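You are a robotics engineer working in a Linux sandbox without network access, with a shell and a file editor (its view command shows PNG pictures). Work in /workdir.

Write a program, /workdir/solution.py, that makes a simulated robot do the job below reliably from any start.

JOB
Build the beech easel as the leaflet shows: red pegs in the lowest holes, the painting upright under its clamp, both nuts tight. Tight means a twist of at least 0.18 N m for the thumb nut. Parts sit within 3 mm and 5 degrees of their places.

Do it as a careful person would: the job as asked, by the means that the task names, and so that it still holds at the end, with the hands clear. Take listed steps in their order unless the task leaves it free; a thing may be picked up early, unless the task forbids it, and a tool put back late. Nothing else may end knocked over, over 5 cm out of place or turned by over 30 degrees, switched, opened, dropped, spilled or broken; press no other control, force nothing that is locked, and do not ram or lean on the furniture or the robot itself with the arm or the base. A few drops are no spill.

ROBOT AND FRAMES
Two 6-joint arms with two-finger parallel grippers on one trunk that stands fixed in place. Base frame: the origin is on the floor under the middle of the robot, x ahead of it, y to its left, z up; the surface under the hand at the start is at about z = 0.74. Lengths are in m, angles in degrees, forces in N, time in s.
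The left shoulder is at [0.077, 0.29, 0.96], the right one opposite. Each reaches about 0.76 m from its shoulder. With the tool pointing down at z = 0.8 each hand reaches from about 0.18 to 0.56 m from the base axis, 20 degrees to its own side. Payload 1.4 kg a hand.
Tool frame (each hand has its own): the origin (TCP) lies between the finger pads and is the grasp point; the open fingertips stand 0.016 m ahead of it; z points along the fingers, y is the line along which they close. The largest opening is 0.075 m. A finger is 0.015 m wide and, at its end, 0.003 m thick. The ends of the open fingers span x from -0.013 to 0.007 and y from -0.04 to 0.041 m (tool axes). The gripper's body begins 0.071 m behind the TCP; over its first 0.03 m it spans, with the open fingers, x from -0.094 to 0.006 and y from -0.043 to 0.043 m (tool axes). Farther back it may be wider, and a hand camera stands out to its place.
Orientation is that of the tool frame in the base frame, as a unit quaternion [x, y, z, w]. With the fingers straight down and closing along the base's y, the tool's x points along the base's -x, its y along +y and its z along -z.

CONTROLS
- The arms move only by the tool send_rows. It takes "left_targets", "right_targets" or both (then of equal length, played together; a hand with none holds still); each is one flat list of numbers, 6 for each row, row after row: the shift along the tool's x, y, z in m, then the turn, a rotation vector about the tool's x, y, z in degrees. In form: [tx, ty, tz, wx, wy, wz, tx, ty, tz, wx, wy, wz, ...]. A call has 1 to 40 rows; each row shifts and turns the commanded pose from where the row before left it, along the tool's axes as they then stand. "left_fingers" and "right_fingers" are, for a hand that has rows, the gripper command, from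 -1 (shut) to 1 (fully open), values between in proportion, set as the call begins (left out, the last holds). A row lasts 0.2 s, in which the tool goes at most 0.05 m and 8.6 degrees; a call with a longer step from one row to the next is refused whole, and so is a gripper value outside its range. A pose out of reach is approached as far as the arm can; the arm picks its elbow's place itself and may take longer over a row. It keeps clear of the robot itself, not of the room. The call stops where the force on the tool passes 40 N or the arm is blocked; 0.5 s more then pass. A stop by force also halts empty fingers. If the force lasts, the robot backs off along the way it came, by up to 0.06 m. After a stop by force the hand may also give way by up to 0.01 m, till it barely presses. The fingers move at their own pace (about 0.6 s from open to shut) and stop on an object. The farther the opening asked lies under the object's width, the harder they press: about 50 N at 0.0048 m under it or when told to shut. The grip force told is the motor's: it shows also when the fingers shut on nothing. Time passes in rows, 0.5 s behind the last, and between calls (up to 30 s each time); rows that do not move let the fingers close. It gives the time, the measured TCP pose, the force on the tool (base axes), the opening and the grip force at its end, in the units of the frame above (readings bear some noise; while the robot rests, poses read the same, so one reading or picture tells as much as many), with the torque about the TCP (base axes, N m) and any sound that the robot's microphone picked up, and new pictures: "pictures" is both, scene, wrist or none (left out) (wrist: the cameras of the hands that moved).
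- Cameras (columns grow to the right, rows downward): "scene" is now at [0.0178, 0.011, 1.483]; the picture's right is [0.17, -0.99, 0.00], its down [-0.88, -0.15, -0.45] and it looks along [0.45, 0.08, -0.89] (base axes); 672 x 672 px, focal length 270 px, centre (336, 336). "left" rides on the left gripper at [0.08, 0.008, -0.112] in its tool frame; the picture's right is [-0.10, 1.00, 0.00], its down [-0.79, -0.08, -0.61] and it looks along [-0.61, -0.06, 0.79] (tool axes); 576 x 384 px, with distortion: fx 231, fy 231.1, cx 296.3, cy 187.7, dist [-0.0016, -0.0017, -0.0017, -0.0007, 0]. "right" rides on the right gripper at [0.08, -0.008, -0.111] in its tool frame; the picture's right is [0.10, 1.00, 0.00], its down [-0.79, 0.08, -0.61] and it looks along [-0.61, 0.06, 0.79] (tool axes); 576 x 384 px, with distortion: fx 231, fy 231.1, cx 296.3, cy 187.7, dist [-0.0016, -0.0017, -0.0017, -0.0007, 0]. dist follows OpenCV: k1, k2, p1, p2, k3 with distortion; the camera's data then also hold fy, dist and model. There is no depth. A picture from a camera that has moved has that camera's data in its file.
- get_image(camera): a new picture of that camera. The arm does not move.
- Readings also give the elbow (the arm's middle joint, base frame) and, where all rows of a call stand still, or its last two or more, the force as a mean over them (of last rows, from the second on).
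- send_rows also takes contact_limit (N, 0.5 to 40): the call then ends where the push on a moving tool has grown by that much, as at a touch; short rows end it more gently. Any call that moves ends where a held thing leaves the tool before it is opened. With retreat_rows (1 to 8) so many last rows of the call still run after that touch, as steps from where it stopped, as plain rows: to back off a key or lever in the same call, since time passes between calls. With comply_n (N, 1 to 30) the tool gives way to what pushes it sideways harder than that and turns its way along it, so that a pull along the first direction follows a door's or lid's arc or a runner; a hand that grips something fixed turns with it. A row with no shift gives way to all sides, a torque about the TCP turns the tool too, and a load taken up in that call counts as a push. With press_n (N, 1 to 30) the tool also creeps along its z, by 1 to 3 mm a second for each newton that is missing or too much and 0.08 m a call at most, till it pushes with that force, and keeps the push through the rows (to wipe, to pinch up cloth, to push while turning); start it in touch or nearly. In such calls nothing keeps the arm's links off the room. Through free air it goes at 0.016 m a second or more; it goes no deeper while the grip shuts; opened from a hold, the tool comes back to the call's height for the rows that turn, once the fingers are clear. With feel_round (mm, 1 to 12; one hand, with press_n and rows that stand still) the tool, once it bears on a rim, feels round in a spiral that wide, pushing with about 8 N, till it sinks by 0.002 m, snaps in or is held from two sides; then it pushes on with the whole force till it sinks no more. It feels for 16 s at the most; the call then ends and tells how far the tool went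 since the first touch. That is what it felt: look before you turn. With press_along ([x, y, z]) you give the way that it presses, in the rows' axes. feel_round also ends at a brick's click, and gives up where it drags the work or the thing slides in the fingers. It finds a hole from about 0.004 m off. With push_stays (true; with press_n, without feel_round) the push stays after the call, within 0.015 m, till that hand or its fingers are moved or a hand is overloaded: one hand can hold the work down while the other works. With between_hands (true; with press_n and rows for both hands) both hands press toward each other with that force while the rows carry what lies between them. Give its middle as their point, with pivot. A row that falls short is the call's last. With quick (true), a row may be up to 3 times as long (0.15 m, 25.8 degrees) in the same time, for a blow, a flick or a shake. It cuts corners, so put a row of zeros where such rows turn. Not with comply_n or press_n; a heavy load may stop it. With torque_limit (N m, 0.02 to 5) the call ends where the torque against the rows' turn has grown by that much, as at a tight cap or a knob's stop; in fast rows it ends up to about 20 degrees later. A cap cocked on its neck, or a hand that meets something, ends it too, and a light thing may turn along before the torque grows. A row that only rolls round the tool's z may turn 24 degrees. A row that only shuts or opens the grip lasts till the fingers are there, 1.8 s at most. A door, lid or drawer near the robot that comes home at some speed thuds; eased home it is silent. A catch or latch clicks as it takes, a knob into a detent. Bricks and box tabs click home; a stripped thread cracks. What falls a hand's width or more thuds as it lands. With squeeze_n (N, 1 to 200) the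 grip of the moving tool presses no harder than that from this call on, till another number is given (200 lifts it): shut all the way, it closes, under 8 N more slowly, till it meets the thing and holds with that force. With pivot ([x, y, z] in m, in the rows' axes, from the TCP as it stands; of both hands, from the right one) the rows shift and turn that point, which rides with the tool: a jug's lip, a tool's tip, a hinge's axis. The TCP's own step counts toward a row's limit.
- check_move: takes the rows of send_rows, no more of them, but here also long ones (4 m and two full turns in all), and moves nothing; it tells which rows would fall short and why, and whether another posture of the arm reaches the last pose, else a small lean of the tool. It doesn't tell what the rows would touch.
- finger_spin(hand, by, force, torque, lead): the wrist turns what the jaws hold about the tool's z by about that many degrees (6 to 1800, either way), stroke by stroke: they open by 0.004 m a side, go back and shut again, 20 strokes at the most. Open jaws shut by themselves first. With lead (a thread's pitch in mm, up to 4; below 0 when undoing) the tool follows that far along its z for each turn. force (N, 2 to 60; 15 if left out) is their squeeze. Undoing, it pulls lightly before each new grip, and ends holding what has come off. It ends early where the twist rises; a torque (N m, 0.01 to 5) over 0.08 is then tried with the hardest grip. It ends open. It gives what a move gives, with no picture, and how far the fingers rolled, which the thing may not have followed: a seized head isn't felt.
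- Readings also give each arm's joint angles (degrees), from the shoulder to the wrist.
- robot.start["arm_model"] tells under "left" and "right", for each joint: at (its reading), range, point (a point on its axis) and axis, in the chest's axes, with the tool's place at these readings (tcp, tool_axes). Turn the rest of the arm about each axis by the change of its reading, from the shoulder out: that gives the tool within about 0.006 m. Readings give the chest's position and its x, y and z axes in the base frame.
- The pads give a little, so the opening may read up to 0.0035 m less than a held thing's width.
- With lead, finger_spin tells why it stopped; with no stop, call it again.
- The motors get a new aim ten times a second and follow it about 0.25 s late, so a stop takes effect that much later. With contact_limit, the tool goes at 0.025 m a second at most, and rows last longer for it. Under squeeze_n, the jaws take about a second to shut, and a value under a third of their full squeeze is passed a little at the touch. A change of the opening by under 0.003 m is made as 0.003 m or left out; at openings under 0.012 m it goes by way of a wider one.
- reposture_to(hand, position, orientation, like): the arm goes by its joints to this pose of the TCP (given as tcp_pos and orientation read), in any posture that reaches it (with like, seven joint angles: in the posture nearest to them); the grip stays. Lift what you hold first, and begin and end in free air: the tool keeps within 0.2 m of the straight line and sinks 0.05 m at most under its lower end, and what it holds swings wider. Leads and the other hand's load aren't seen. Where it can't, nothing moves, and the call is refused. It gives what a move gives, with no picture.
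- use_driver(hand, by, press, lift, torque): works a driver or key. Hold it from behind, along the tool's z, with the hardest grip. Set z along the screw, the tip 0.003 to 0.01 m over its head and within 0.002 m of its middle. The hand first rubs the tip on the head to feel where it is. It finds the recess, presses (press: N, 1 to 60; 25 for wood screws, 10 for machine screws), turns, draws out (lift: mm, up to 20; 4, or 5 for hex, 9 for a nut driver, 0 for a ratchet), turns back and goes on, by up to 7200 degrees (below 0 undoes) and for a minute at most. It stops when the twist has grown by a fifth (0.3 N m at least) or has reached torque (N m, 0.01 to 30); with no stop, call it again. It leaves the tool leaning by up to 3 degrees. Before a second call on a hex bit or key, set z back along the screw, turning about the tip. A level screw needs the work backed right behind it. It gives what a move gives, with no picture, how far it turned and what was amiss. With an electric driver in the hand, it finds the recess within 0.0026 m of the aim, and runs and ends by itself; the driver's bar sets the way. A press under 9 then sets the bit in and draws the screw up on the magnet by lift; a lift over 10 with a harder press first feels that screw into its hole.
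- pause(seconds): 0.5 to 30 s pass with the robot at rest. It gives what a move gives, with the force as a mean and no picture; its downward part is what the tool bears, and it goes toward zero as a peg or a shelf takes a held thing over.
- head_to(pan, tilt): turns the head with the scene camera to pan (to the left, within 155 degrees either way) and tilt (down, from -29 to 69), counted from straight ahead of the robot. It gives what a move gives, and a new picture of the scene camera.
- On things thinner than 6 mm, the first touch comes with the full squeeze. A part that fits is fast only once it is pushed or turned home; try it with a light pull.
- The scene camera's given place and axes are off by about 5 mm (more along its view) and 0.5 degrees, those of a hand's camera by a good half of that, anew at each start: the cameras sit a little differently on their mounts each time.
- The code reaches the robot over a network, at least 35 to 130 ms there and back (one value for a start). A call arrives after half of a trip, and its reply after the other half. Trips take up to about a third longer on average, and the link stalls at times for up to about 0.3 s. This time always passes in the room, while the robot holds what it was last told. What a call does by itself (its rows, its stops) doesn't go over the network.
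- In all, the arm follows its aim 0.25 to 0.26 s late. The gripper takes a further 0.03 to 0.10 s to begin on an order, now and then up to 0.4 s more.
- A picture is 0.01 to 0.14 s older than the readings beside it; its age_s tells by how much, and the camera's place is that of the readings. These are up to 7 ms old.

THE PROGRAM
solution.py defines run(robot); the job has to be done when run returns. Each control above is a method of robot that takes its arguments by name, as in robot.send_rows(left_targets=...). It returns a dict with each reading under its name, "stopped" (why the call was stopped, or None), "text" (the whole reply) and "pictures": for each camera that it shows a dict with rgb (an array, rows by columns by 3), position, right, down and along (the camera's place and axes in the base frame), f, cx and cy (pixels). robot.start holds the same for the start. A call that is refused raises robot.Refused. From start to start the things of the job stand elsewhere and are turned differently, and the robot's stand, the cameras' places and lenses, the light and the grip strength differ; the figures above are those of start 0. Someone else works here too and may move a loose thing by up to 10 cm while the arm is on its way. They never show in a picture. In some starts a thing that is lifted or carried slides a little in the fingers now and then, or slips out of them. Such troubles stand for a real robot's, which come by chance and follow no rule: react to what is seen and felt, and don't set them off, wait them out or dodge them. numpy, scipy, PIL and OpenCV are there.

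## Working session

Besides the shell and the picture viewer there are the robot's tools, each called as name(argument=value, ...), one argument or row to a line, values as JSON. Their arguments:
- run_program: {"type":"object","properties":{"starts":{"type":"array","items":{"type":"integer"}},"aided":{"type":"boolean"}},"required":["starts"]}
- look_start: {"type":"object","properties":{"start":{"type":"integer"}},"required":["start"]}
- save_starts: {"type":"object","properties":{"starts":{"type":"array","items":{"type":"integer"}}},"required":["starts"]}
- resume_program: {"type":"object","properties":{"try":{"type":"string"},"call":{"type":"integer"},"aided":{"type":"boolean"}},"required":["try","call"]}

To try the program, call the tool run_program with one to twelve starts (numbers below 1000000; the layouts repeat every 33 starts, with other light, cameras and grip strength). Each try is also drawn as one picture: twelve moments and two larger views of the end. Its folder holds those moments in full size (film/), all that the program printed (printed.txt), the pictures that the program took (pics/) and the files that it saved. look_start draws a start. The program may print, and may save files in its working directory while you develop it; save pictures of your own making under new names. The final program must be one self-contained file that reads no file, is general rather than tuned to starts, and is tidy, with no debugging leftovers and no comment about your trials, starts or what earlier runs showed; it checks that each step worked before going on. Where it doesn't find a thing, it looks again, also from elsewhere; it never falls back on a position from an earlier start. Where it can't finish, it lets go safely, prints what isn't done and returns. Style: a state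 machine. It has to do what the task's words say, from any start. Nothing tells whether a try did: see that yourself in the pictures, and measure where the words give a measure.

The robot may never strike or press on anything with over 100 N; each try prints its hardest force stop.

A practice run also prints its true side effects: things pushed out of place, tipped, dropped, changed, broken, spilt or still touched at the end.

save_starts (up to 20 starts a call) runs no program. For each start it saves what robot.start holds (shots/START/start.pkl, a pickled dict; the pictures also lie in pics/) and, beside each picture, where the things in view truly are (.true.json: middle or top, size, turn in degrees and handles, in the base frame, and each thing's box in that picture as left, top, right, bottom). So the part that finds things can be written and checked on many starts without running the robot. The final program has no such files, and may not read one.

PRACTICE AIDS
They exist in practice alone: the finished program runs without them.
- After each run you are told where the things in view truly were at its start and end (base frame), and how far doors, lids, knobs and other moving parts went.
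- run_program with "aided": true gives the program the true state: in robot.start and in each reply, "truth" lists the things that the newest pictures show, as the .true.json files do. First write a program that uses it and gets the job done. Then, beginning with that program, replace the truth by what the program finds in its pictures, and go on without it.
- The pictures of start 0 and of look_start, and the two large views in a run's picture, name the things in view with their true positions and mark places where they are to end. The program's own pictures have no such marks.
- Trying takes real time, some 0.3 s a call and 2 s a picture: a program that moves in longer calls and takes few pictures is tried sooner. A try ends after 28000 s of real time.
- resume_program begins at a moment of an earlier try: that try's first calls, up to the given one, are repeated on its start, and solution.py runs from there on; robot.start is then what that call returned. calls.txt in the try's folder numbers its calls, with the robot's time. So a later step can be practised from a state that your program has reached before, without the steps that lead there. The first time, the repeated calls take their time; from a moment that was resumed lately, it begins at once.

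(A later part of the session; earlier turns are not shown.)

```bash
cd /workdir; ls; ls dev; ls runs | tail -15; wc -l dev/*.py | tail -40
```

```text
dev
dev_bak_039
lay.py
pics
runs
shots
solution.py
start0
truth_tab.py
arms.py
bak044
bak046
bak048
bak050
bak051
bak052
belief.py
builder.py
c4.py
crop.py
dbg.py
dims.json
e1.py
e10.py
e11.py
e12.py
e13.py
e2.py
e3.py
e4.py
e5.py
e6.py
e7.py
e8.py
e9.py
ed.py
eye.py
fake.py
finder.py
grasps.py
harness.py
head.py
kin.py
lay.py
lib.py
mk.py
old
parts.py
planner.py
q.py
replay.py
routes.py
shapes.py
sheet.py
show.sh
sm.py
space.py
st.py
t_col.py
t_cup.py
t_find.py
t_fit.py
t_fit2.py
t_hist.py
t_k.py
t_lag.py
t_lag2.py
t_lag3.py
t_lag4.py
t_peg.py
t_plan.py
t_site.py
t_tip.py
t_transit.py
t_x.py
tables.pkl
v.py
view.py
world.py
051_start88
051_start90
051_start93
053_start101
053_start102
053_start103
053_start104
053_start111
053_start112
053_start113
053_start75
053_start82
053_start88
053_start90
053_start99
    25 dev/fake.py
   322 dev/finder.py
   146 dev/grasps.py
   176 dev/harness.py
    18 dev/head.py
   155 dev/kin.py
    32 dev/lay.py
     6 dev/lib.py
    16 dev/mk.py
   171 dev/parts.py
   594 dev/planner.py
     5 dev/q.py
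    26 dev/replay.py
   121 dev/routes.py
   139 dev/shapes.py
    15 dev/sheet.py
    17 dev/sm.py
   191 dev/space.py
    20 dev/st.py
    33 dev/t_col.py
    10 dev/t_cup.py
    46 dev/t_find.py
    27 dev/t_fit.py
     8 dev/t_fit2.py
    24 dev/t_hist.py
    19 dev/t_k.py
    23 dev/t_lag.py
    13 dev/t_lag2.py
    10 dev/t_lag3.py
    17 dev/t_lag4.py
    24 dev/t_peg.py
    43 dev/t_plan.py
    30 dev/t_site.py
    25 dev/t_tip.py
    16 dev/t_transit.py
     7 dev/t_x.py
    15 dev/v.py
    22 dev/view.py
   201 dev/world.py
  4622 total
```

```bash
cd /workdir; sed -n 1,330p dev/builder.py
```

```text
# ---------------------------------------------------------------- the job, as a state machine

class Builder:
    """Each state is a method that does one step and gives the next state."""
    MOST_STEPS, MOST_TROUBLES, POKES = 900, 16, 4

    def __init__(self, robot):
        self.world = World(robot.start)
        self.arms, self.planner, self.finder = Arms(robot, self.world), Planner(self.world), Finder(self.world)
        self.start, self.move, self.state, self.troubles = robot.start, None, self.survey, 0
        self.route, self.engaged, self.repeats, self.replans, self.flaws = [], False, 0, 0, []
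        self.pokes_left, self.clamping, self.pending, self.impasses = {}, None, None, 0

    def run(self):
        for count in itertools.count():
            if count == self.MOST_STEPS:
                self.state = self.give_up
            self.step()
            if self.state is None:
                return

    def step(self):
        try:
            self.state = self.state()
        except Exception as trouble:
            print(f'Trouble: {trouble}.')
            self.troubles += 1
            self.state = self.recover if self.troubles < self.MOST_TROUBLES else self.give_up

    # -------- helpers

    def look(self, reply, camera):
        """Learns from the picture in a reply, and notes the loose parts that are not where they were."""
        picture = Picture(reply['pictures'][camera])
        support = self.world.look(picture, camera)
        doubtful = [part for part, share in support.items() if self.world.free(part) and share < 0.4]
        if doubtful:
            self.finder.check(picture, camera, doubtful)
        return picture

    def watch(self, reply):
        """Learns from the working hand's picture in a reply, and from one of the hand that looks on."""
        other = OTHER[self.move.hand]
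        self.look(reply, self.move.hand)
        if self.move.watched:
            self.look(self.arms.robot.get_image(camera=other), other)

    def mind(self, reply, camera):
        """Looks, and searches for the part that is being moved if it does not show well where it should be."""
        picture, move, part = self.look(reply, camera), self.move, self.move.part
        held = part is self.world.held(move.hand)
        doubtful = part.kind.name == 'painting' or held and part.kind.shape.radius > 0.05 and self.world.support.get(part, 0) < 0.6
        if part.found and doubtful and self.world.regain(picture, camera, part) and held:
            if (np.array(gap(inv(part.local()), move.grasp.poses)) > (0.025, 20)).any():
                raise Trouble(f'the {part.kind.name} has shifted in the fingers')
        return picture

    def verify(self, picture, camera, part, strict):
        """Decides from a close picture whether a loose part lies as believed."""
        if part.loose() and part.kind.round and (part.upset or not part.overturned() and self.finder.hollow(picture, camera, part)):
            self.finder.review(picture, camera, part)
        elif part.loose():
            self.finder.check(picture, camera, [part], strict)

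    def scan(self, reply, camera):
        """Looks, and tries to find the lost parts in the same picture."""
        picture = self.look(reply, camera)
        if camera == 'scene':
            self.finder.check(picture, camera, [part for part in self.planner.loose() if not part.shy], strict=True)
        while self.finder.lost() and self.finder.find(picture, camera):
            self.world.look(picture, camera)
        return picture

    def overview(self):
        for hand in HANDS:
            self.park(hand)
        reply = self.arms.call('head_to', pan=0, tilt=58)
        self.world.aim_head(Picture(reply['pictures']['scene']))
        return self.scan(reply, 'scene')

    def space(self, hand, opening=None):
        world, held = self.world, self.world.held(hand)
        load = carried(held.local(), part_balls(held.kind)) if held else None
        other, its = whole_arm(OTHER[hand], world.tools[OTHER[hand]].angles()), world.held(OTHER[hand])
        obstacles = self.planner.obstacles().add_part(its.kind, its.pose()) if its else self.planner.obstacles()
        return Space(hand, world.opening[hand] if opening is None else opening, obstacles, load, other)

    def park(self, hand):
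        if np.abs(self.world.tools[hand].angles() - parked(hand)).max() > 8:
            self.arms.travel(hand, self.space(hand), parked(hand))

    def back_off(self, hand):
        """Takes a hand that is close to something a little way toward more room, backward if that will do."""
        space, tool = self.space(hand), self.world.tools[hand]
        ways = unit(np.array([-tool.pose()[:3, 2] * back + aside for back in (1, 0) for aside in (UP, X, -X, Y, -Y)]) + 1e-6)
        poses = at(np.vstack([-tool.pose()[:3, 2], ways])[:, None] * np.array([[0.01], [0.02], [0.03]])) @ tool.pose()
        q = ik(hand, poses)
        good = np.nonzero((joint_margin(q - tool.offset()) > 0.7).all(1))[0]
        if len(good) and space.clearance(tool.angles()[None])[0] < 0.012:
            room = np.minimum(space.clearance(q[good].reshape(-1, 6)), 0.025).reshape(-1, 3).sum(1) + 0.01 * (good == 0)
            self.arms.glide(hand, poses[good[room.argmax()], -1], stride=0.01)

    def first_free(self, hand, poses, openings):
        """The joint angles of the first of some poses that is within reach and has room for the fingers, or else of the last."""
        q = ik(hand, np.array(poses))
        good = joint_margin(q - self.world.tools[hand].offset()) > 2
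        for opening in openings:
            if good.any():
                good[good] = self.space(hand, opening).clearance(q[good]) > 0.012
        return q[good.argmax() if good.any() else -1]

    def reach(self, hand, pose, stand_off):
        """Travels to the first of some steps back from a pose that is free and within reach."""
        goal = self.first_free(hand, [back(pose) for back in stand_off] + [pose], [self.world.opening[hand]])
        return self.arms.travel(hand, self.space(hand), goal, pictures='wrist')

    def set_fingers(self, hand, opening):
        """Opens or shuts an empty hand, after taking it to where its fingers catch on nothing."""
        tool, before = self.world.tools[hand], self.world.opening[hand]
        if abs(opening - before) < 0.003:
            return
        aways = [shift(z=up) @ tool.pose() @ shift(z=-back) for back, up in (
            (0, 0), (0.025, 0), (0.015, 0.02), (0, 0.035), (0.05, 0), (0.04, 0.04), (0, 0.07), (0.06, 0.08))]
        goal = self.first_free(hand, aways + [fk(hand, parked(hand))], steps(before, opening, 0.012))
        if np.abs(goal - tool.angles()).max() > 0.5:
            self.arms.travel(hand, self.space(hand), goal)
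        self.arms.grip(hand, opening)
        if self.world.opening[hand] > opening + 0.006:
            self.arms.grip(hand, before)
            raise Trouble(f'something is between the {hand} fingers')

    # -------- states

    def survey(self):
        for hand in HANDS:
            self.world.fit(Picture(self.start['pictures'][hand]), hand, [self.world.tools[hand]]).accept()
            self.arms.rebase(hand)
        self.start = None
        self.finder.map_table(self.overview())
        return self.search if self.finder.lost() else self.settle_site

    def settle_site(self):
        if self.finder.lost() or not self.planner.choose_site():
            raise Trouble('there is no place within reach to build the easel')
        return self.choose

    def search(self):
        """Looks for the lost parts from the head, then from the hands, nearest to where they were last first."""
        if self.planner.site is not None:
            self.overview()
        views = [(hand, q) for hand in HANDS for q in lookouts(hand)]
        while self.finder.lost() and views:
            last = self.finder.lost()[0].nominal[:3, 3] * [1, 1, 0]
            hand, q = views.pop(int(np.argmin([norm(fk(*view)[:3, 3] - last) for view in views])))
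            self.park(OTHER[hand])
            if self.space(hand).clearance(q[None])[0] > 0.02:
                self.scan(self.arms.travel(hand, self.space(hand), q, pictures='wrist'), hand)
        if self.finder.lost():
            for part in self.finder.lost():
                part.upset = True
            raise Trouble(f'the {self.finder.lost()[0].kind.name} is not to be seen')
        if self.planner.site is None:
            self.finder.map_table(self.overview())
            return self.settle_site
        return self.choose

    def choose(self):
        """Picks the next piece of work: the easel back to its site, then what is unfinished, then the next part."""
        self.move, self.route, kind, poked = None, [], self.planner.next_kind(), any(self.pokes_left.values())
        if self.finder.lost():
            return self.search
        if not (kind or poked or self.pending):
            return self.finish
        self.move = self.planner.haul(bool(self.pending) and self.pending.part.kind.name == 'nut')
        if self.pending and not self.move:
            self.move = self.pending = self.planner.anew(self.pending)
        if poked and not self.move:
            return self.tend
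        self.move = self.move or self.planner.next_move(kind)
        if self.move is None:
            return self.inspect
        print(f'{self.move.hand.capitalize()} hand: {self.move.purpose()}.')
        self.park(OTHER[self.move.hand])
        return self.approach

    def inspect(self):
        """Looks from close by at the parts that there seems to be no way to take."""
        kind, self.impasses = self.planner.next_kind(), self.impasses + 1
        for part in self.planner.loose():
            part.moves = min(part.moves, 3)
        if self.impasses % 2 == 0:
            raise Trouble(f'no way to take the {kind.name}')
        for part in self.planner.loose(kind):
            for hand in sorted(HANDS, key=lambda hand: norm(SHOULDER[hand] - part.middle()), reverse=self.impasses % 6 == 5):
                self.park(OTHER[hand])
                other = whole_arm(OTHER[hand], self.world.tools[OTHER[hand]].angles())
                goal = self.planner.vantage(hand, part.middle()[None], other, np.zeros(3), (45, 60, 75))
                if goal is not None:
                    part.stir(2 * part.play())
                    reply = self.arms.travel(hand, self.space(hand), goal, pictures='wrist')
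                    self.verify(self.look(reply, hand), hand, part, strict=True)
                    self.scan(reply, hand)
                    part.shy = True
                    break
        return self.choose

    def approach(self):
        """Brings the open hand over the part; plans anew if the part is not as expected."""
        move, hand, part = self.move, self.move.hand, self.move.part
        planned = self.grip_pose()
        self.set_fingers(hand, self.opening(0))
        reply = self.reach(hand, planned @ shift(z=-move.grasp.overlap - 0.012),
                           [lambda T: shift(z=0.04) @ T @ shift(z=-0.01), lambda T: shift(z=0.02) @ T])
        for close in (False, True):
            if close:
                reply = self.arms.glide(hand, self.grip_pose() @ shift(z=-move.grasp.overlap - 0.012), pictures='wrist')
            self.verify(self.mind(reply, hand), hand, part, strict=not close and self.replans < 2)
            if self.finder.lost():
                self.scan(reply, hand)
            distance, angle = gap(self.grip_pose(), planned)
            if not part.found or distance > 0.03 or angle > 8:
                self.replans += 1
                if self.replans % 5 == 0:
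                    raise Trouble(f'the {part.kind.name} is not where it seems to be')
                return self.choose
        if self.finder.lost() and self.replans < 2:
            self.replans += 1
            return self.search
        move.origin, self.replans = part.pose() @ move.swing, 0
        return self.rake if move.raked else self.take

    def opening(self, which):
        """The opening for taking (0) or leaving (1) the part."""
        return float(min(self.move.grasp.width + self.move.slack[which], FULL_OPENING))

    def grip_pose(self):
        return self.move.part.pose() @ self.move.swing @ self.move.grasp.poses

    def empty(self):
        return self.world.opening[self.move.hand] < self.move.grasp.width - 0.005

    def close_on(self, slack):
        """Puts the fingers round the part and shuts them; tells whether they got there."""
        move, hand, part = self.move, self.move.hand, self.move.part
        tool, grip = self.world.tools[hand], self.grip_pose()
        before = grip @ shift(z=-move.grasp.overlap - 0.005)
        if slack < 0.02:
            self.arms.settle(hand, before, within(grip, (4, slack / MM / 10, 4), 3), tries=3)
        self.arms.glide(hand, before, grip @ shift(z=-0.003), stride=0.008)
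        self.arms.settle(hand, grip, within(grip, (1.5, 1.5, 1.0), 1.5))
        error = twist(grip, tool.pose()) * [1, 0, 1, 0, 1, 0]
        if norm(error[:3]) > 0.006:
            self.arms.glide(hand, tool.pose() @ shift(z=-0.015), learn=False)
            self.arms.learned[hand][:] = 0
            return False
        self.arms.grip(hand, 0.0, squeeze_n=part.kind.squeeze)
        if self.empty() or self.world.opening[hand] > move.grasp.width + 0.002:
            if not part.sure:
                part.lose()
            raise Trouble(f'the {part.kind.name} is not rightly between the fingers')
        doubt = spread((1.2, part.kind.give, 1.2), (2.2 * part.kind.give, 2.0, 1.5 * part.kind.give))
        part.fix(tool, inv(move.grasp.poses @ twisted(error)), doubt, np.zeros(3))
        part.seat = None
        return True

    def take(self):
        move, hand, part = self.move, self.move.hand, self.move.part
        if not self.close_on(move.slack[0]):
            move.misses += 1
            part.stir(part.play())
            if move.misses > 1:
                raise Trouble(f'the fingers do not get round the {part.kind.name}')
            return self.approach
        if move.hauled:
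            self.count_seated()
            return self.drag
        if move is self.pending:
            self.pending = None
            return self.resume
        self.mind(self.arms.glide(hand, shift(z=Planner.LIFT) @ self.world.tools[hand].pose(), pictures='wrist'), hand)
        return self.lay if move.seat is None or part is self.world.sill else self.offer

    def rake(self):
        """Lays the shut fingers over the part and draws it along the table."""
        move, hand, part = self.move, self.move.hand, self.move.part
        over, pull = self.grip_pose(), at(move.target[:3, 3] - move.origin[:3, 3])
        self.arms.glide(hand, shift(z=0.004) @ over, stride=0.008)
        self.arms.settle(hand, over, within(SAME, 2, 3), tries=2)
        low = shift(z=-0.006) @ over
        way = ik(hand, np.vstack([line(over, low, 0.002), line(low, pull @ low, 0.004)]))
        press = self.arms.beyond(hand, way[0], -2.5 * UP)
        self.arms.follow(hand, way + press * np.minimum(np.arange(len(way)) / 4, 1)[:, None], learn=False)
        self.arms.glide(hand, shift(z=0.03) @ pull @ over)
        part.lay(move.target, on_table(10, 10))
        part.found, part.moves = False, part.moves + 1
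        return self.search

    def target(self, move=None):
        move = move or self.move
        return move.target if move.seat is None else self.planner.easel() @ move.target

    def holding_at(self, pose):
        """The tool's pose that puts the held part at a pose."""
        return pose @ inv(self.move.part.local())

    def count_seated(self, doubt=1.0):
        """Takes the part to be in its place, within so many times its play."""
        move, kind = self.move, self.move.part.kind
        move.part.fix(self.world.sill, move.target, doubt * kind.play, apply(move.target, kind.mouth))
        move.part.seat = move.seat

    def lay(self):
        move, hand, part = self.move, self.move.hand, self.move.part
        self.mind(self.reach(hand, self.holding_at(shift(z=0.02) @ self.target()), [lambda T: shift(z=0.015) @ T]), hand)
        self.arms.glide(hand, *[self.holding_at(shift(z=z) @ self.target()) for z in (0.01, -0.002)], stride=0.006, learn=False)
        T = part.pose()
        level = at(T[:3, 3] * [1, 1, 0]) @ rz(heading((T @ inv(self.target()))[:3, 0])) @ at(self.target()[:3, 3] * [-1, -1, 0]) @ self.target()
        if move.seat is None:
            part.lay(level, on_table(1.5, 1.5))
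            part.moves += 1
        else:
            part.lay(level @ inv(move.target), on_table(1.5, 1.5))
            part.seat = move.seat
        return self.release

    def socket(self):
        """The easel's frame, shifted as the parts that are to take the held one, or its next corner, stand."""
        move, easel, kind = self.move, self.planner.easel(), self.move.part.kind
        points = apply(kind.seats[move.seat], kind.mouths - kind.way_in * kind.entry * (len(self.route) > 0))
```

```bash
cd /workdir; sed -n 330,760p dev/builder.py
```

```text
        points = apply(kind.seats[move.seat], kind.mouths - kind.way_in * kind.entry * (len(self.route) > 0))
        if self.route and self.route[0].alone:
            points = points[points[:, 0] * self.route[0].corner[0] > 0]
        takers, shifts = [part for part in self.world.parts if part.kind.name == kind.taker], []
        for point in points if takers else ():
            taker = min(takers, key=lambda part: abs(part.nominal[0, 3] - point[0]))
            shifts.append(apply(taker.pose() @ inv(taker.nominal), point) - apply(easel, point))
        return at(np.mean(shifts, 0)) @ easel if shifts else easel

    def stance(self, easel, corner, step):
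        """The tool's pose for a step of a route."""
        return self.holding_at(easel @ displacement(self.move.part.kind.seats[self.move.seat], corner, step) @ self.move.target)

    def point(self, corner):
        """Where a corner of the held part is."""
        move = self.move
        return apply(move.part.pose() @ inv(move.target) @ move.part.kind.seats[move.seat], corner * MM)

    def offset(self, easel, corner):
        """How far a corner of the held part is from its place (mm)."""
        return apply(inv(easel @ self.move.part.kind.seats[self.move.seat]), self.point(corner)) / MM - corner

    def height(self, corner=None):
        """How far the held part, or a corner of it, still has to go in (mm)."""
        kind = self.move.part.kind
        return np.max(-self.offset(self.socket(), kind.mouths / MM if corner is None else corner) @ kind.way_in)

    def astray(self):
        """How far the held part is beside its way in (mm)."""
        kind = self.move.part.kind
        return norm(self.offset(self.socket(), kind.mouth / MM) * (1 - np.abs(kind.way_in)))

    def reach_step(self, easel, corner, step):
        hand, way, wall = self.move.hand, np.abs(self.move.part.kind.way_in), np.abs(step.wall)
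        tolerance = within(easel, 0.35 + 0.5 * way, 2) if step.fine else within(easel, 0.9 - 0.3 * way + 0.5 * wall, (2, 2, 0.7))
        pose, now, above = self.stance(easel, corner, step), self.world.tools[hand].pose(), (self.offset(easel, corner) - step.offset)[2] * MM
        if step.dip:
            self.arms.dip(hand, self.point(corner), above)
        elif step.press:
            way = ik(hand, np.vstack([line(now, shift(z=-above) @ now, 0.0015), line(shift(z=-above) @ now, pose, 0.0015)]))
            self.arms.wipe(hand, way, self.point(corner), step.press, easel[:3, :3] @ step.wall,
                           lambda: easel[:3, :3] @ (self.offset(easel, corner) - step.offset) * MM)
        else:
            self.arms.settle(hand, pose, tolerance, self.point(corner), step.tries)
        self.note(easel, corner, step)

    def note(self, easel, corner, step):
        pass

    def offer(self):
        """Chooses a route that the arm can follow and brings the part to its beginning."""
        move, hand, kind = self.move, self.move.hand, self.move.part.kind
        tool, easel, routes, feasible = self.world.tools[hand], self.planner.easel(), routes_of(kind.name, move.seat), {}
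        space = Space(hand, self.world.opening[hand], self.planner.obstacles())
        for k, route in enumerate(routes):
            poses = np.array([self.stance(easel, stage.corner, step) for stage in route for step in stage.steps])
            q, lever = ik(hand, poses), norm(self.point(route[0].corner) - tool.pose()[:3, 3])
            if joint_margin(q - tool.offset()).min() > -1:
                cost = reach_cost(hand, poses, tool.offset()) + room_cost(space.clearance(q).min() + 0.003)
                feasible[k] = min(cost, 50) + 3 * move.tried.count(k) + lever / 0.004 + 0.1 * k
        if not feasible:
            raise Trouble(f'the {hand} arm cannot bring the {kind.name} to its seat')
        move.tried.append(min(feasible, key=feasible.get))
        self.route, self.engaged, self.repeats = list(routes[move.tried[-1]]), False, 0
        droop = 0.4 * norm(move.part.middle() - tool.pose()[:3, 3])
        back = [at(-easel[:3, :3] @ kind.way_in * distance) for distance in (0.025 + droop, 0.025, 0.012, 0.004)]
        if len(move.tried) > 1:
            return self.look_on if len(move.tried) % 2 else self.align
        if kind.name == 'painting':
            back = [at(easel[:3, :3] @ [0, -0.022, 0.02])] + back
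        first = self.stance(easel, self.route[0].corner, self.route[0].steps[0])
        self.mind(self.reach(hand, first, [lambda T, step=step: step @ T for step in back]), hand)
        return self.look_on

    def look_on(self):
        """Brings the free hand's camera to where it sees the joint from a second side."""
        move, hand, other, kind = self.move, self.move.hand, OTHER[self.move.hand], self.move.part.kind
        easel, seated = self.planner.easel(), self.holding_at(self.target())
        poses = [self.stance(easel, stage.corner, step) for route in routes_of(kind.name, move.seat)[:4]
                 for stage in route for step in stage.steps]
        poses += [self.world.tools[hand].pose(), seated, seated @ shift(z=-0.04), at(-easel[:3, :3] @ kind.way_in * kind.entry / 2) @ seated]
        if kind.name == 'nut':
            poses += list(about(self.target()[:3, 3], rz(np.arange(-200, 60, 20))) @ seated)
        busy = np.vstack([whole_arm(hand, q) for q in ik(hand, np.array(poses)) if np.isfinite(q).all()])
        busy = busy[np.unique(np.round(busy / 0.02), axis=0, return_index=True)[1]]
        backs = (0.003, 0.012, 0.02) if kind.name == 'peg' else (0.003,)
        points = np.vstack([apply(easel @ kind.seats[move.seat], kind.mouths - kind.way_in * (kind.entry + back)) for back in backs]
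                           + [self.point(kind.mouths / MM + 3 * kind.way_in)])
        goal = self.planner.vantage(other, points, busy, easel[:3, 0] * (kind.name == 'painting'))
        if goal is not None:
            self.mind(self.arms.travel(other, self.space(other), goal, pictures='wrist'), other)
            move.watched = True
        return self.align

    def align(self):
        hand, kind, stage = self.move.hand, self.move.part.kind, self.route[0]
        if not self.world.sill.found:
            raise Trouble('the sill is not where it was laid')
        self.arms.rebase(hand)
        easel = self.socket()
        above = at(-easel[:3, :3] @ kind.way_in * (0 if self.engaged else 0.004)) @ self.stance(easel, stage.corner, stage.steps[0])
        self.watch(self.arms.glide(hand, above, stride=0.004, swing=1.5, pictures='wrist'))
        return self.insert

    def insert(self):
        hand, stage, start = self.move.hand, self.route[0], self.socket()
        easel, learned = start, self.arms.learned[hand].copy()
        for step in stage.steps:
            self.reach_step(easel, stage.corner, step)
            if step.fine:
                self.watch(self.arms.robot.get_image(camera=hand))
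                start = easel = self.socket()
                self.reach_step(easel, stage.corner, step)
            beyond = np.clip(self.offset(easel, stage.corner) * step.wall - 0.5, -1.5, 8)
            easel = easel @ at(beyond * step.wall * MM)
        self.arms.learned[hand] = learned
        self.world.jolt(easel[:3, 3] - start[:3, 3])
        self.watch(self.arms.grip(hand, 0.0, squeeze_n=self.move.part.kind.squeeze, pictures='wrist'))
        self.note(self.socket(), stage.corner, None)
        if self.height(stage.corner if stage.alone else None) < stage.below and (stage is not self.route[-1] or self.astray() < 6):
            self.route, self.engaged, self.repeats = self.route[1:], True, 0
            return self.align if self.route else self.screw if self.move.part.kind.name == 'nut' else self.slide
        self.repeats += 1
        return self.align if self.engaged and self.repeats < 3 else self.withdraw

    def slide(self):
        """Takes a part down the uprights a short stretch at a time, and eases it back where it binds."""
        hand, kind, before = self.move.hand, self.move.part.kind, self.height()
        if before < 22:
            return self.seat
        easel, mouth = self.socket(), kind.mouth / MM
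        stretch = 12 if kind.entry / MM - before < 45 or before < 45 or self.repeats else 22
        here, goal = [Step(-kind.way_in * height) for height in (before + 3 * (self.repeats > 0), before - stretch)]
        self.reach_step(easel, mouth, here)
        reply = self.arms.glide(hand, self.stance(easel, mouth, goal), stride=0.004, learn=False, pictures='wrist')
        self.world.jolt(NIL)
        self.watch(reply)
        self.note(self.socket(), mouth, None)
        self.repeats = 0 if self.height() < before - 0.5 * stretch else self.repeats + 1
        return self.slide if self.repeats < 6 else self.let_go

    def seat(self):
        """Takes the entered part the rest of the way."""
        move, hand, part = self.move, self.move.hand, self.move.part
        mouth = part.kind.mouth / MM
        for push in (1.0, 2.5, 4.0):
            easel = self.socket()
            reply = self.arms.lean(hand, self.stance(easel, mouth, HOME.get(part.kind.name, Step(NIL))), self.point(mouth),
                                   easel[:3, :3] @ part.kind.way_in * push, pictures='wrist')
            self.world.jolt(NIL)
            self.watch(reply)
            self.note(self.socket(), mouth, None)
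            if self.height() < 1.8:
                self.count_seated()
                return self.drag if part.kind.name == 'dipper rail' else self.release
            if part.kind.name == 'peg' and self.height() > (12.5 if push == 4 else 17):
                return self.withdraw
        return self.let_go

    def drag(self):
        """Takes the base by its rail back to its site, if the fitting of its parts has pushed it off."""
        hand, sill = self.move.hand, self.world.sill
        tool = self.world.tools[hand]
        self.arms.relax(hand)
        for _ in range(2):
            home, held = self.planner.way_home(hand), inv(tool.pose()) @ sill.pose()
            if home is not None:
                reply = self.arms.glide(hand, home, stride=0.004, swing=1.5, learn=False, pictures='wrist')
                T = tool.pose() @ held
                sill.fix(None, shift(*T[:2, 3], TABLE_Z) @ rz(heading(T[:3, 0])), on_table(3, 2))
                self.watch(reply)
        return self.release

    def let_go(self):
        """Leaves a part that has entered but is not home to find its own way."""
        move, part, sill = self.move, self.move.part, self.world.sill
        sinks = np.abs(part.kind.way_in) * min(self.height(), 6)
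        part.fix(sill, inv(sill.pose()) @ part.pose(), spread(1.5 + sinks, 1.5))
        part.seat = move.seat
        return self.release

    def arc(self, turn, height, stride):
        """Joint angles that take the hand round the stud by up to so much, as far as there is room."""
        move, hand, easel = self.move, self.move.hand, self.socket()
        tool, angles = self.world.tools[hand], steps(0, turn, stride)
        lag = heading((inv(easel) @ tool.pose())[:3, 1]) - heading((move.target @ move.grasp.poses)[:3, 1])
        move.target = move.target @ rz(lag)
        heights = shift(z=(height + PITCH * np.minimum(angles, 0) / 360) * MM)
        q = ik(hand, easel @ heights @ move.target @ rz(angles) @ move.grasp.poses)
        other = whole_arm(OTHER[hand], self.world.tools[OTHER[hand]].angles())
        good = joint_margin(q - tool.offset()) > 4
        if good.any():
            good[good] = Space(hand, 0.04, self.planner.obstacles([move.part]), other=other).clearance(q[good]) > -0.002
        count = int(np.argmin(np.r_[True, good[1:], False]))
        move.target = move.target @ rz(angles[count - 1])
        return q[:count], abs(angles[count - 1])

    def nearly_down(self):
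        return min(self.height(), THREAD - PITCH * self.move.turned / 360) < 0.75

    def screw(self):
        """One stroke. Near the thread's end it goes in short steps and presses, so that the easel does not turn along."""
        move, hand, late = self.move, self.move.hand, self.nearly_down()
        self.arms.grip(hand, 0.0, squeeze_n=60 if late else 12)
        if self.empty():
            raise Trouble('the nut is not on its stud')
        way, angle = self.arc(-200, self.height(), 4 if late else 7.5)
        move.cramped = move.cramped + 1 if angle < 50 else 0
        if move.cramped > 1 and move.turned > 360 and move.retakes < 4:
            move.cramped, move.retakes = 0, max(move.retakes, 1)
            return self.let_go
        way, move.turned, move.strokes = np.vstack([way[:1], way[:1], way]), move.turned + angle, move.strokes + 1
        aims = np.array(self.arms.lead(hand, way)[0])
        push = np.array([self.arms.beyond(hand, q, -UP * min(k + 1, 3) / 3) for k, q in enumerate(way)])
        for rows in np.array_split(np.arange(len(way)), len(way) // 3 if late else 1):
            reply = self.arms.send(hand, aims[rows] + push[rows] * (14 + 4 * move.loaded if late else 3))
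            twist_felt = reply[hand + '_wrist_torque'][2]
            move.loaded = move.loaded + 1 if twist_felt > 0.18 else 0
            self.tell(reply, late)
            if twist_felt > TIGHT or move.loaded > 3:
                return self.tight
        if move.turned > 3600 or move.strokes > 70:
            raise Trouble('the nut does not run down')
        return self.regrip

    def tell(self, reply, late):
        pass

    def regrip(self):
        """Lets go of the nut and turns the hand back for the next stroke."""
        move, hand, part = self.move, self.move.hand, self.move.part
        tool, height = self.world.tools[hand], float(np.clip(self.height(), 0, 6))
        self.arms.relax(hand)
        part.fix(self.world.sill, shift(z=height * MM) @ move.target, spread((1.5, 1.5, 0.8), (0.5, 0.5, 0)))
        part.seat = move.seat
        self.world.jolt(NIL)
        self.arms.grip(hand, move.grasp.width + 0.013)
        self.watch(self.arms.follow(hand, self.arc(200, height, 7.5)[0], pictures='wrist'))
        seated = self.socket() @ shift(z=float(np.clip(self.height(), 0, 6)) * MM) @ move.target
        self.arms.settle(hand, seated @ move.grasp.poses, within(seated, 1.2, 1.5), tries=2)
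        part.fix(tool, inv(tool.pose()) @ seated, spread((1, 0.3, 0.7), (0.5, 0.5, 0)))
        part.seat = None
        return self.screw

    def tight(self):
        move = self.move
        move.tight, move.loaded = self.height() < 1.5 and move.turned > 1400, 0
        self.world.swivel(self.point(NIL), 6)
        if not move.tight:
            return self.let_go if move.turned > 1400 else self.regrip
        self.count_seated()
        return self.release

    def withdraw(self):
        hand, kind, easel = self.move.hand, self.move.part.kind, self.socket()
        rise = kind.entry + (0.022 if kind.name == 'peg' else 0.01) - self.height() * MM
        self.arms.glide(hand, at(-easel[:3, :3] @ kind.way_in * rise) @ self.world.tools[hand].pose(), stride=0.004, learn=False)
        if len(self.move.tried) >= min(len(routes_of(kind.name, self.move.seat)) + 5, 9):
            raise Trouble(f'the {kind.name} does not go in')
        return self.offer

    def release(self):
        move, hand = self.move, self.move.hand
        tool = self.world.tools[hand]
        self.arms.relax(hand)
        self.arms.grip(hand, self.opening(1))
        reply = self.arms.glide(hand, tool.pose() @ shift(z=-move.grasp.overlap - 0.008), stride=0.01, pictures='wrist')
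        if move.tipped:
            move.part.lose()
            return self.search
        self.look(reply, hand)
        return self.choose if move.seat is None or move.part is self.world.sill else self.check

    def sighting(self):
        """The share of the part that its hand's last picture, or else one of the hand that looks on, shows in place."""
        move = self.move
        shares = [self.world.support.get(move.part)]
        if move.watched:
            self.look(self.arms.robot.get_image(camera=OTHER[move.hand]), OTHER[move.hand])
            shares.append(self.world.support.get(move.part))
        return max((share for share in shares if share is not None), default=0.3)

    def check(self):
        """Goes on if the part that was let go sits in its place."""
        move, part, kind = self.move, self.move.part, self.move.part.kind
        seen = self.sighting() > 0.22
        if not seen and kind.entry > 0.05:
            self.count_seated(2.0)
        height, (most_high, most_astray) = self.height(), {'peg': (7, 10), 'painting': (2.2, 2.6)}.get(kind.name, (2.2, 5))
        in_place = height < most_high and self.astray() < most_astray
        if not (seen and move.tight if kind.name == 'nut' else in_place and (seen or move.retakes)):
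            move.retakes += 1
            if move.turned > 360 and 2 <= move.retakes <= 6:
                self.pending = move
                return self.choose
            if move.retakes <= 3:
                return self.retake
            self.flaws.append(f'{kind.name} (does not sit right)')
            if height > most_high + 3:
                return self.give_up
        self.count_seated()
        part.sure = True
        if kind.name == 'clamp':
            self.clamping = move
        poked = {'painting': 'painting', 'clamp': 'painting', 'head rail': 'peg', 'nut': 'peg'}.get(kind.name)
        self.pokes_left.update({other: self.POKES for other in self.world.parts if other.kind.name == poked})
        if kind.name == 'peg' and height > 2.2:
            self.pokes_left[part] = self.POKES
        return self.choose

    def retake(self):
        """Takes hold again of a part that is in its seat but not in its place."""
        self.move.swing = SAME
        return self.resume if self.close_on(self.move.slack[1]) else self.release

    def resume(self):
        move, kind = self.move, self.move.part.kind
        self.watch(self.arms.robot.get_image(camera=move.hand))
        self.route, self.repeats = [], 0
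        out = self.height() > routes_of(kind.name, move.seat)[0][-1].below or self.astray() > 5
        if kind.name == 'nut' and (self.entered() or not out):
            return self.regrip
        if out:
            return self.withdraw
        return self.slide if kind.entry > 0.05 or move.retakes == 1 and kind.name != 'painting' else self.withdraw

    def recheck(self):
        """Looks whether a part that has left the fingers at its seat has stayed there."""
        move, part = self.move, self.move.part
        part.fix(self.world.sill, move.target, spread(1.5, 1.5), apply(move.target, part.kind.mouth))
        part.found, part.seat = True, move.seat
        self.look(self.arms.robot.get_image(camera=move.hand), move.hand)
        if self.sighting() > 0.5:
            return self.check
        part.lose()
        self.move = None
        return self.search

    def poking(self, back):
        """The tool's pose with the fingertips so far (mm) before the place of the poked part's front."""
        return self.socket() @ shift(y=-back * MM) @ self.move.target @ self.move.grasp.poses

    def forward(self):
        """How far the poked part's front stands before its place (mm)."""
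        return max(-self.offset(self.socket(), self.move.part.kind.front)[1], 0)

    def tend(self):
        """Work on the easel makes the pegs creep out and the painting lean. This brings the shut fingers before one."""
        part = next(part for part, left in self.pokes_left.items() if left)
        self.pokes_left[part] -= 1
        self.move, self.route = self.planner.poke(part), []
        if self.move is None:
            return self.choose
        hand = self.move.hand
        print(f'{hand.capitalize()} hand: push the {part.kind.name} home.')
        self.park(OTHER[hand])
        part.stir(spread((0, 4, 0), 0))
        self.set_fingers(hand, 0.0)
        self.look(self.reach(hand, self.poking(25), [lambda T: T @ shift(z=-0.02)]), hand)
        self.arms.rebase(hand)
        stubborn = self.pokes_left[part] < self.POKES - 1
        needs_hold = stubborn or self.forward() > 3.5 if part.kind.name == 'peg' else stubborn and self.clamping
        return self.brace if needs_hold else self.poke

    def brace(self):
        """Presses the sill down with the free hand, as the easel slides more easily than a part that sticks."""
        move, hand, other = self.move, self.move.hand, OTHER[self.move.hand]
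        busy = np.vstack([whole_arm(hand, q) for q in (self.world.tools[hand].angles(), ik(hand, self.poking(0)))])
        press = self.planner.brace(other, move.target[0, 3], busy[np.isfinite(busy).all(1)])
        if press is not None:
            self.set_fingers(other, 0.0)
            self.look(self.reach(other, self.planner.easel() @ shift(z=0.03) @ press, []), other)
            self.look(self.arms.glide(other, self.planner.easel() @ shift(z=0.01) @ press, stride=0.005, pictures='wrist'), other)
            pose, move.braced = self.planner.easel() @ press, True
            self.arms.glide(other, pose, stride=0.003, learn=False)
            self.arms.lean(other, pose, apply(pose, FINGER_Z[0] * MM * UP), -8 * UP)
            self.world.jolt(NIL)
        return self.poke

    def unbrace(self):
        other = OTHER[self.move.hand]
        if self.move.braced:
            self.move.braced = False
            self.arms.relax(other)
            self.arms.glide(other, shift(z=0.03) @ self.world.tools[other].pose(), stride=0.008, learn=False)

    def poke(self):
        """Pushes a part home; how far the fingertips got tells whether it is."""
        move, hand, part = self.move, self.move.hand, self.move.part
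        tool, tip, peg = self.world.tools[hand], FINGER_Z[0] * MM * UP, part.kind.name == 'peg'
        self.look(self.arms.glide(hand, self.poking(max(self.forward() + 5, 14)), stride=0.004, swing=1.5, pictures='wrist'), hand)
        before, easel = self.poking(self.forward() + 5), self.socket()
        self.arms.settle(hand, before, within(easel, (1, 1.5, 0.7), 2), apply(before, tip), tries=4 if peg else 1)
        self.note_poke()
        self.arms.glide(hand, self.poking(0), stride=0.0015, learn=False)
        push = easel[:3, :3] @ [0, 1, 0.2 * peg] * ((6.0 if peg else 4.0) if move.braced else 2.2 if peg else 1.2)
        reply = self.arms.lean(hand, self.poking(0), apply(tool.pose(), tip), push, pictures='wrist')
        part.fix(self.world.sill, move.target, part.kind.play + spread((0, 3, 0), 0))
        self.world.jolt(NIL)
        clamp = self.clamping.part if self.clamping and not peg else None
        if clamp:
            clamp.stir(spread((0, 0, 3), 0))
        self.look(reply, hand)
        jammed = clamp and clamp.local()[2, 3] - self.clamping.target[2, 3] > 2.8 * MM
        short = (apply(self.poking(0), tip) - apply(tool.pose(), tip)) @ easel[:3, 1] / MM
        self.note_poke()
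        part.fix(self.world.sill, shift(y=-np.clip(short, 0, 18) * MM) @ move.target, part.kind.play + spread((0, 1, 0), 0))
        self.arms.relax(hand)
        self.look(self.arms.glide(hand, self.poking(25), stride=0.004, pictures='wrist'), hand)
        if -3.5 < short < (0.7 if peg and not move.braced else 2.4) and (self.forward() < 3 or not peg) and not jammed:
            part.fix(self.world.sill, move.target, part.kind.play)
            del self.pokes_left[part]
        self.unbrace()
        if jammed and self.pokes_left[part] < self.POKES - 1 and self.clamping.retakes < 2:
            self.pending, self.clamping.retakes = self.clamping, self.clamping.retakes + 1
        return self.choose

    def note_poke(self):
        pass

    def entered(self):
        """Whether the held part is so far into its seat that it would stay there."""
        move = self.move
        if not move.tried or not self.world.sill.found:
            return False
        deep = self.height() < move.part.kind.entry / MM - 4
        return deep and (self.astray() < 5 or move.retakes > 0) or move.turned > 360 and self.astray() < 8

    def recover(self):
        """Frees the hand after trouble: a part that is still held is laid on the table."""
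        move = self.move
```

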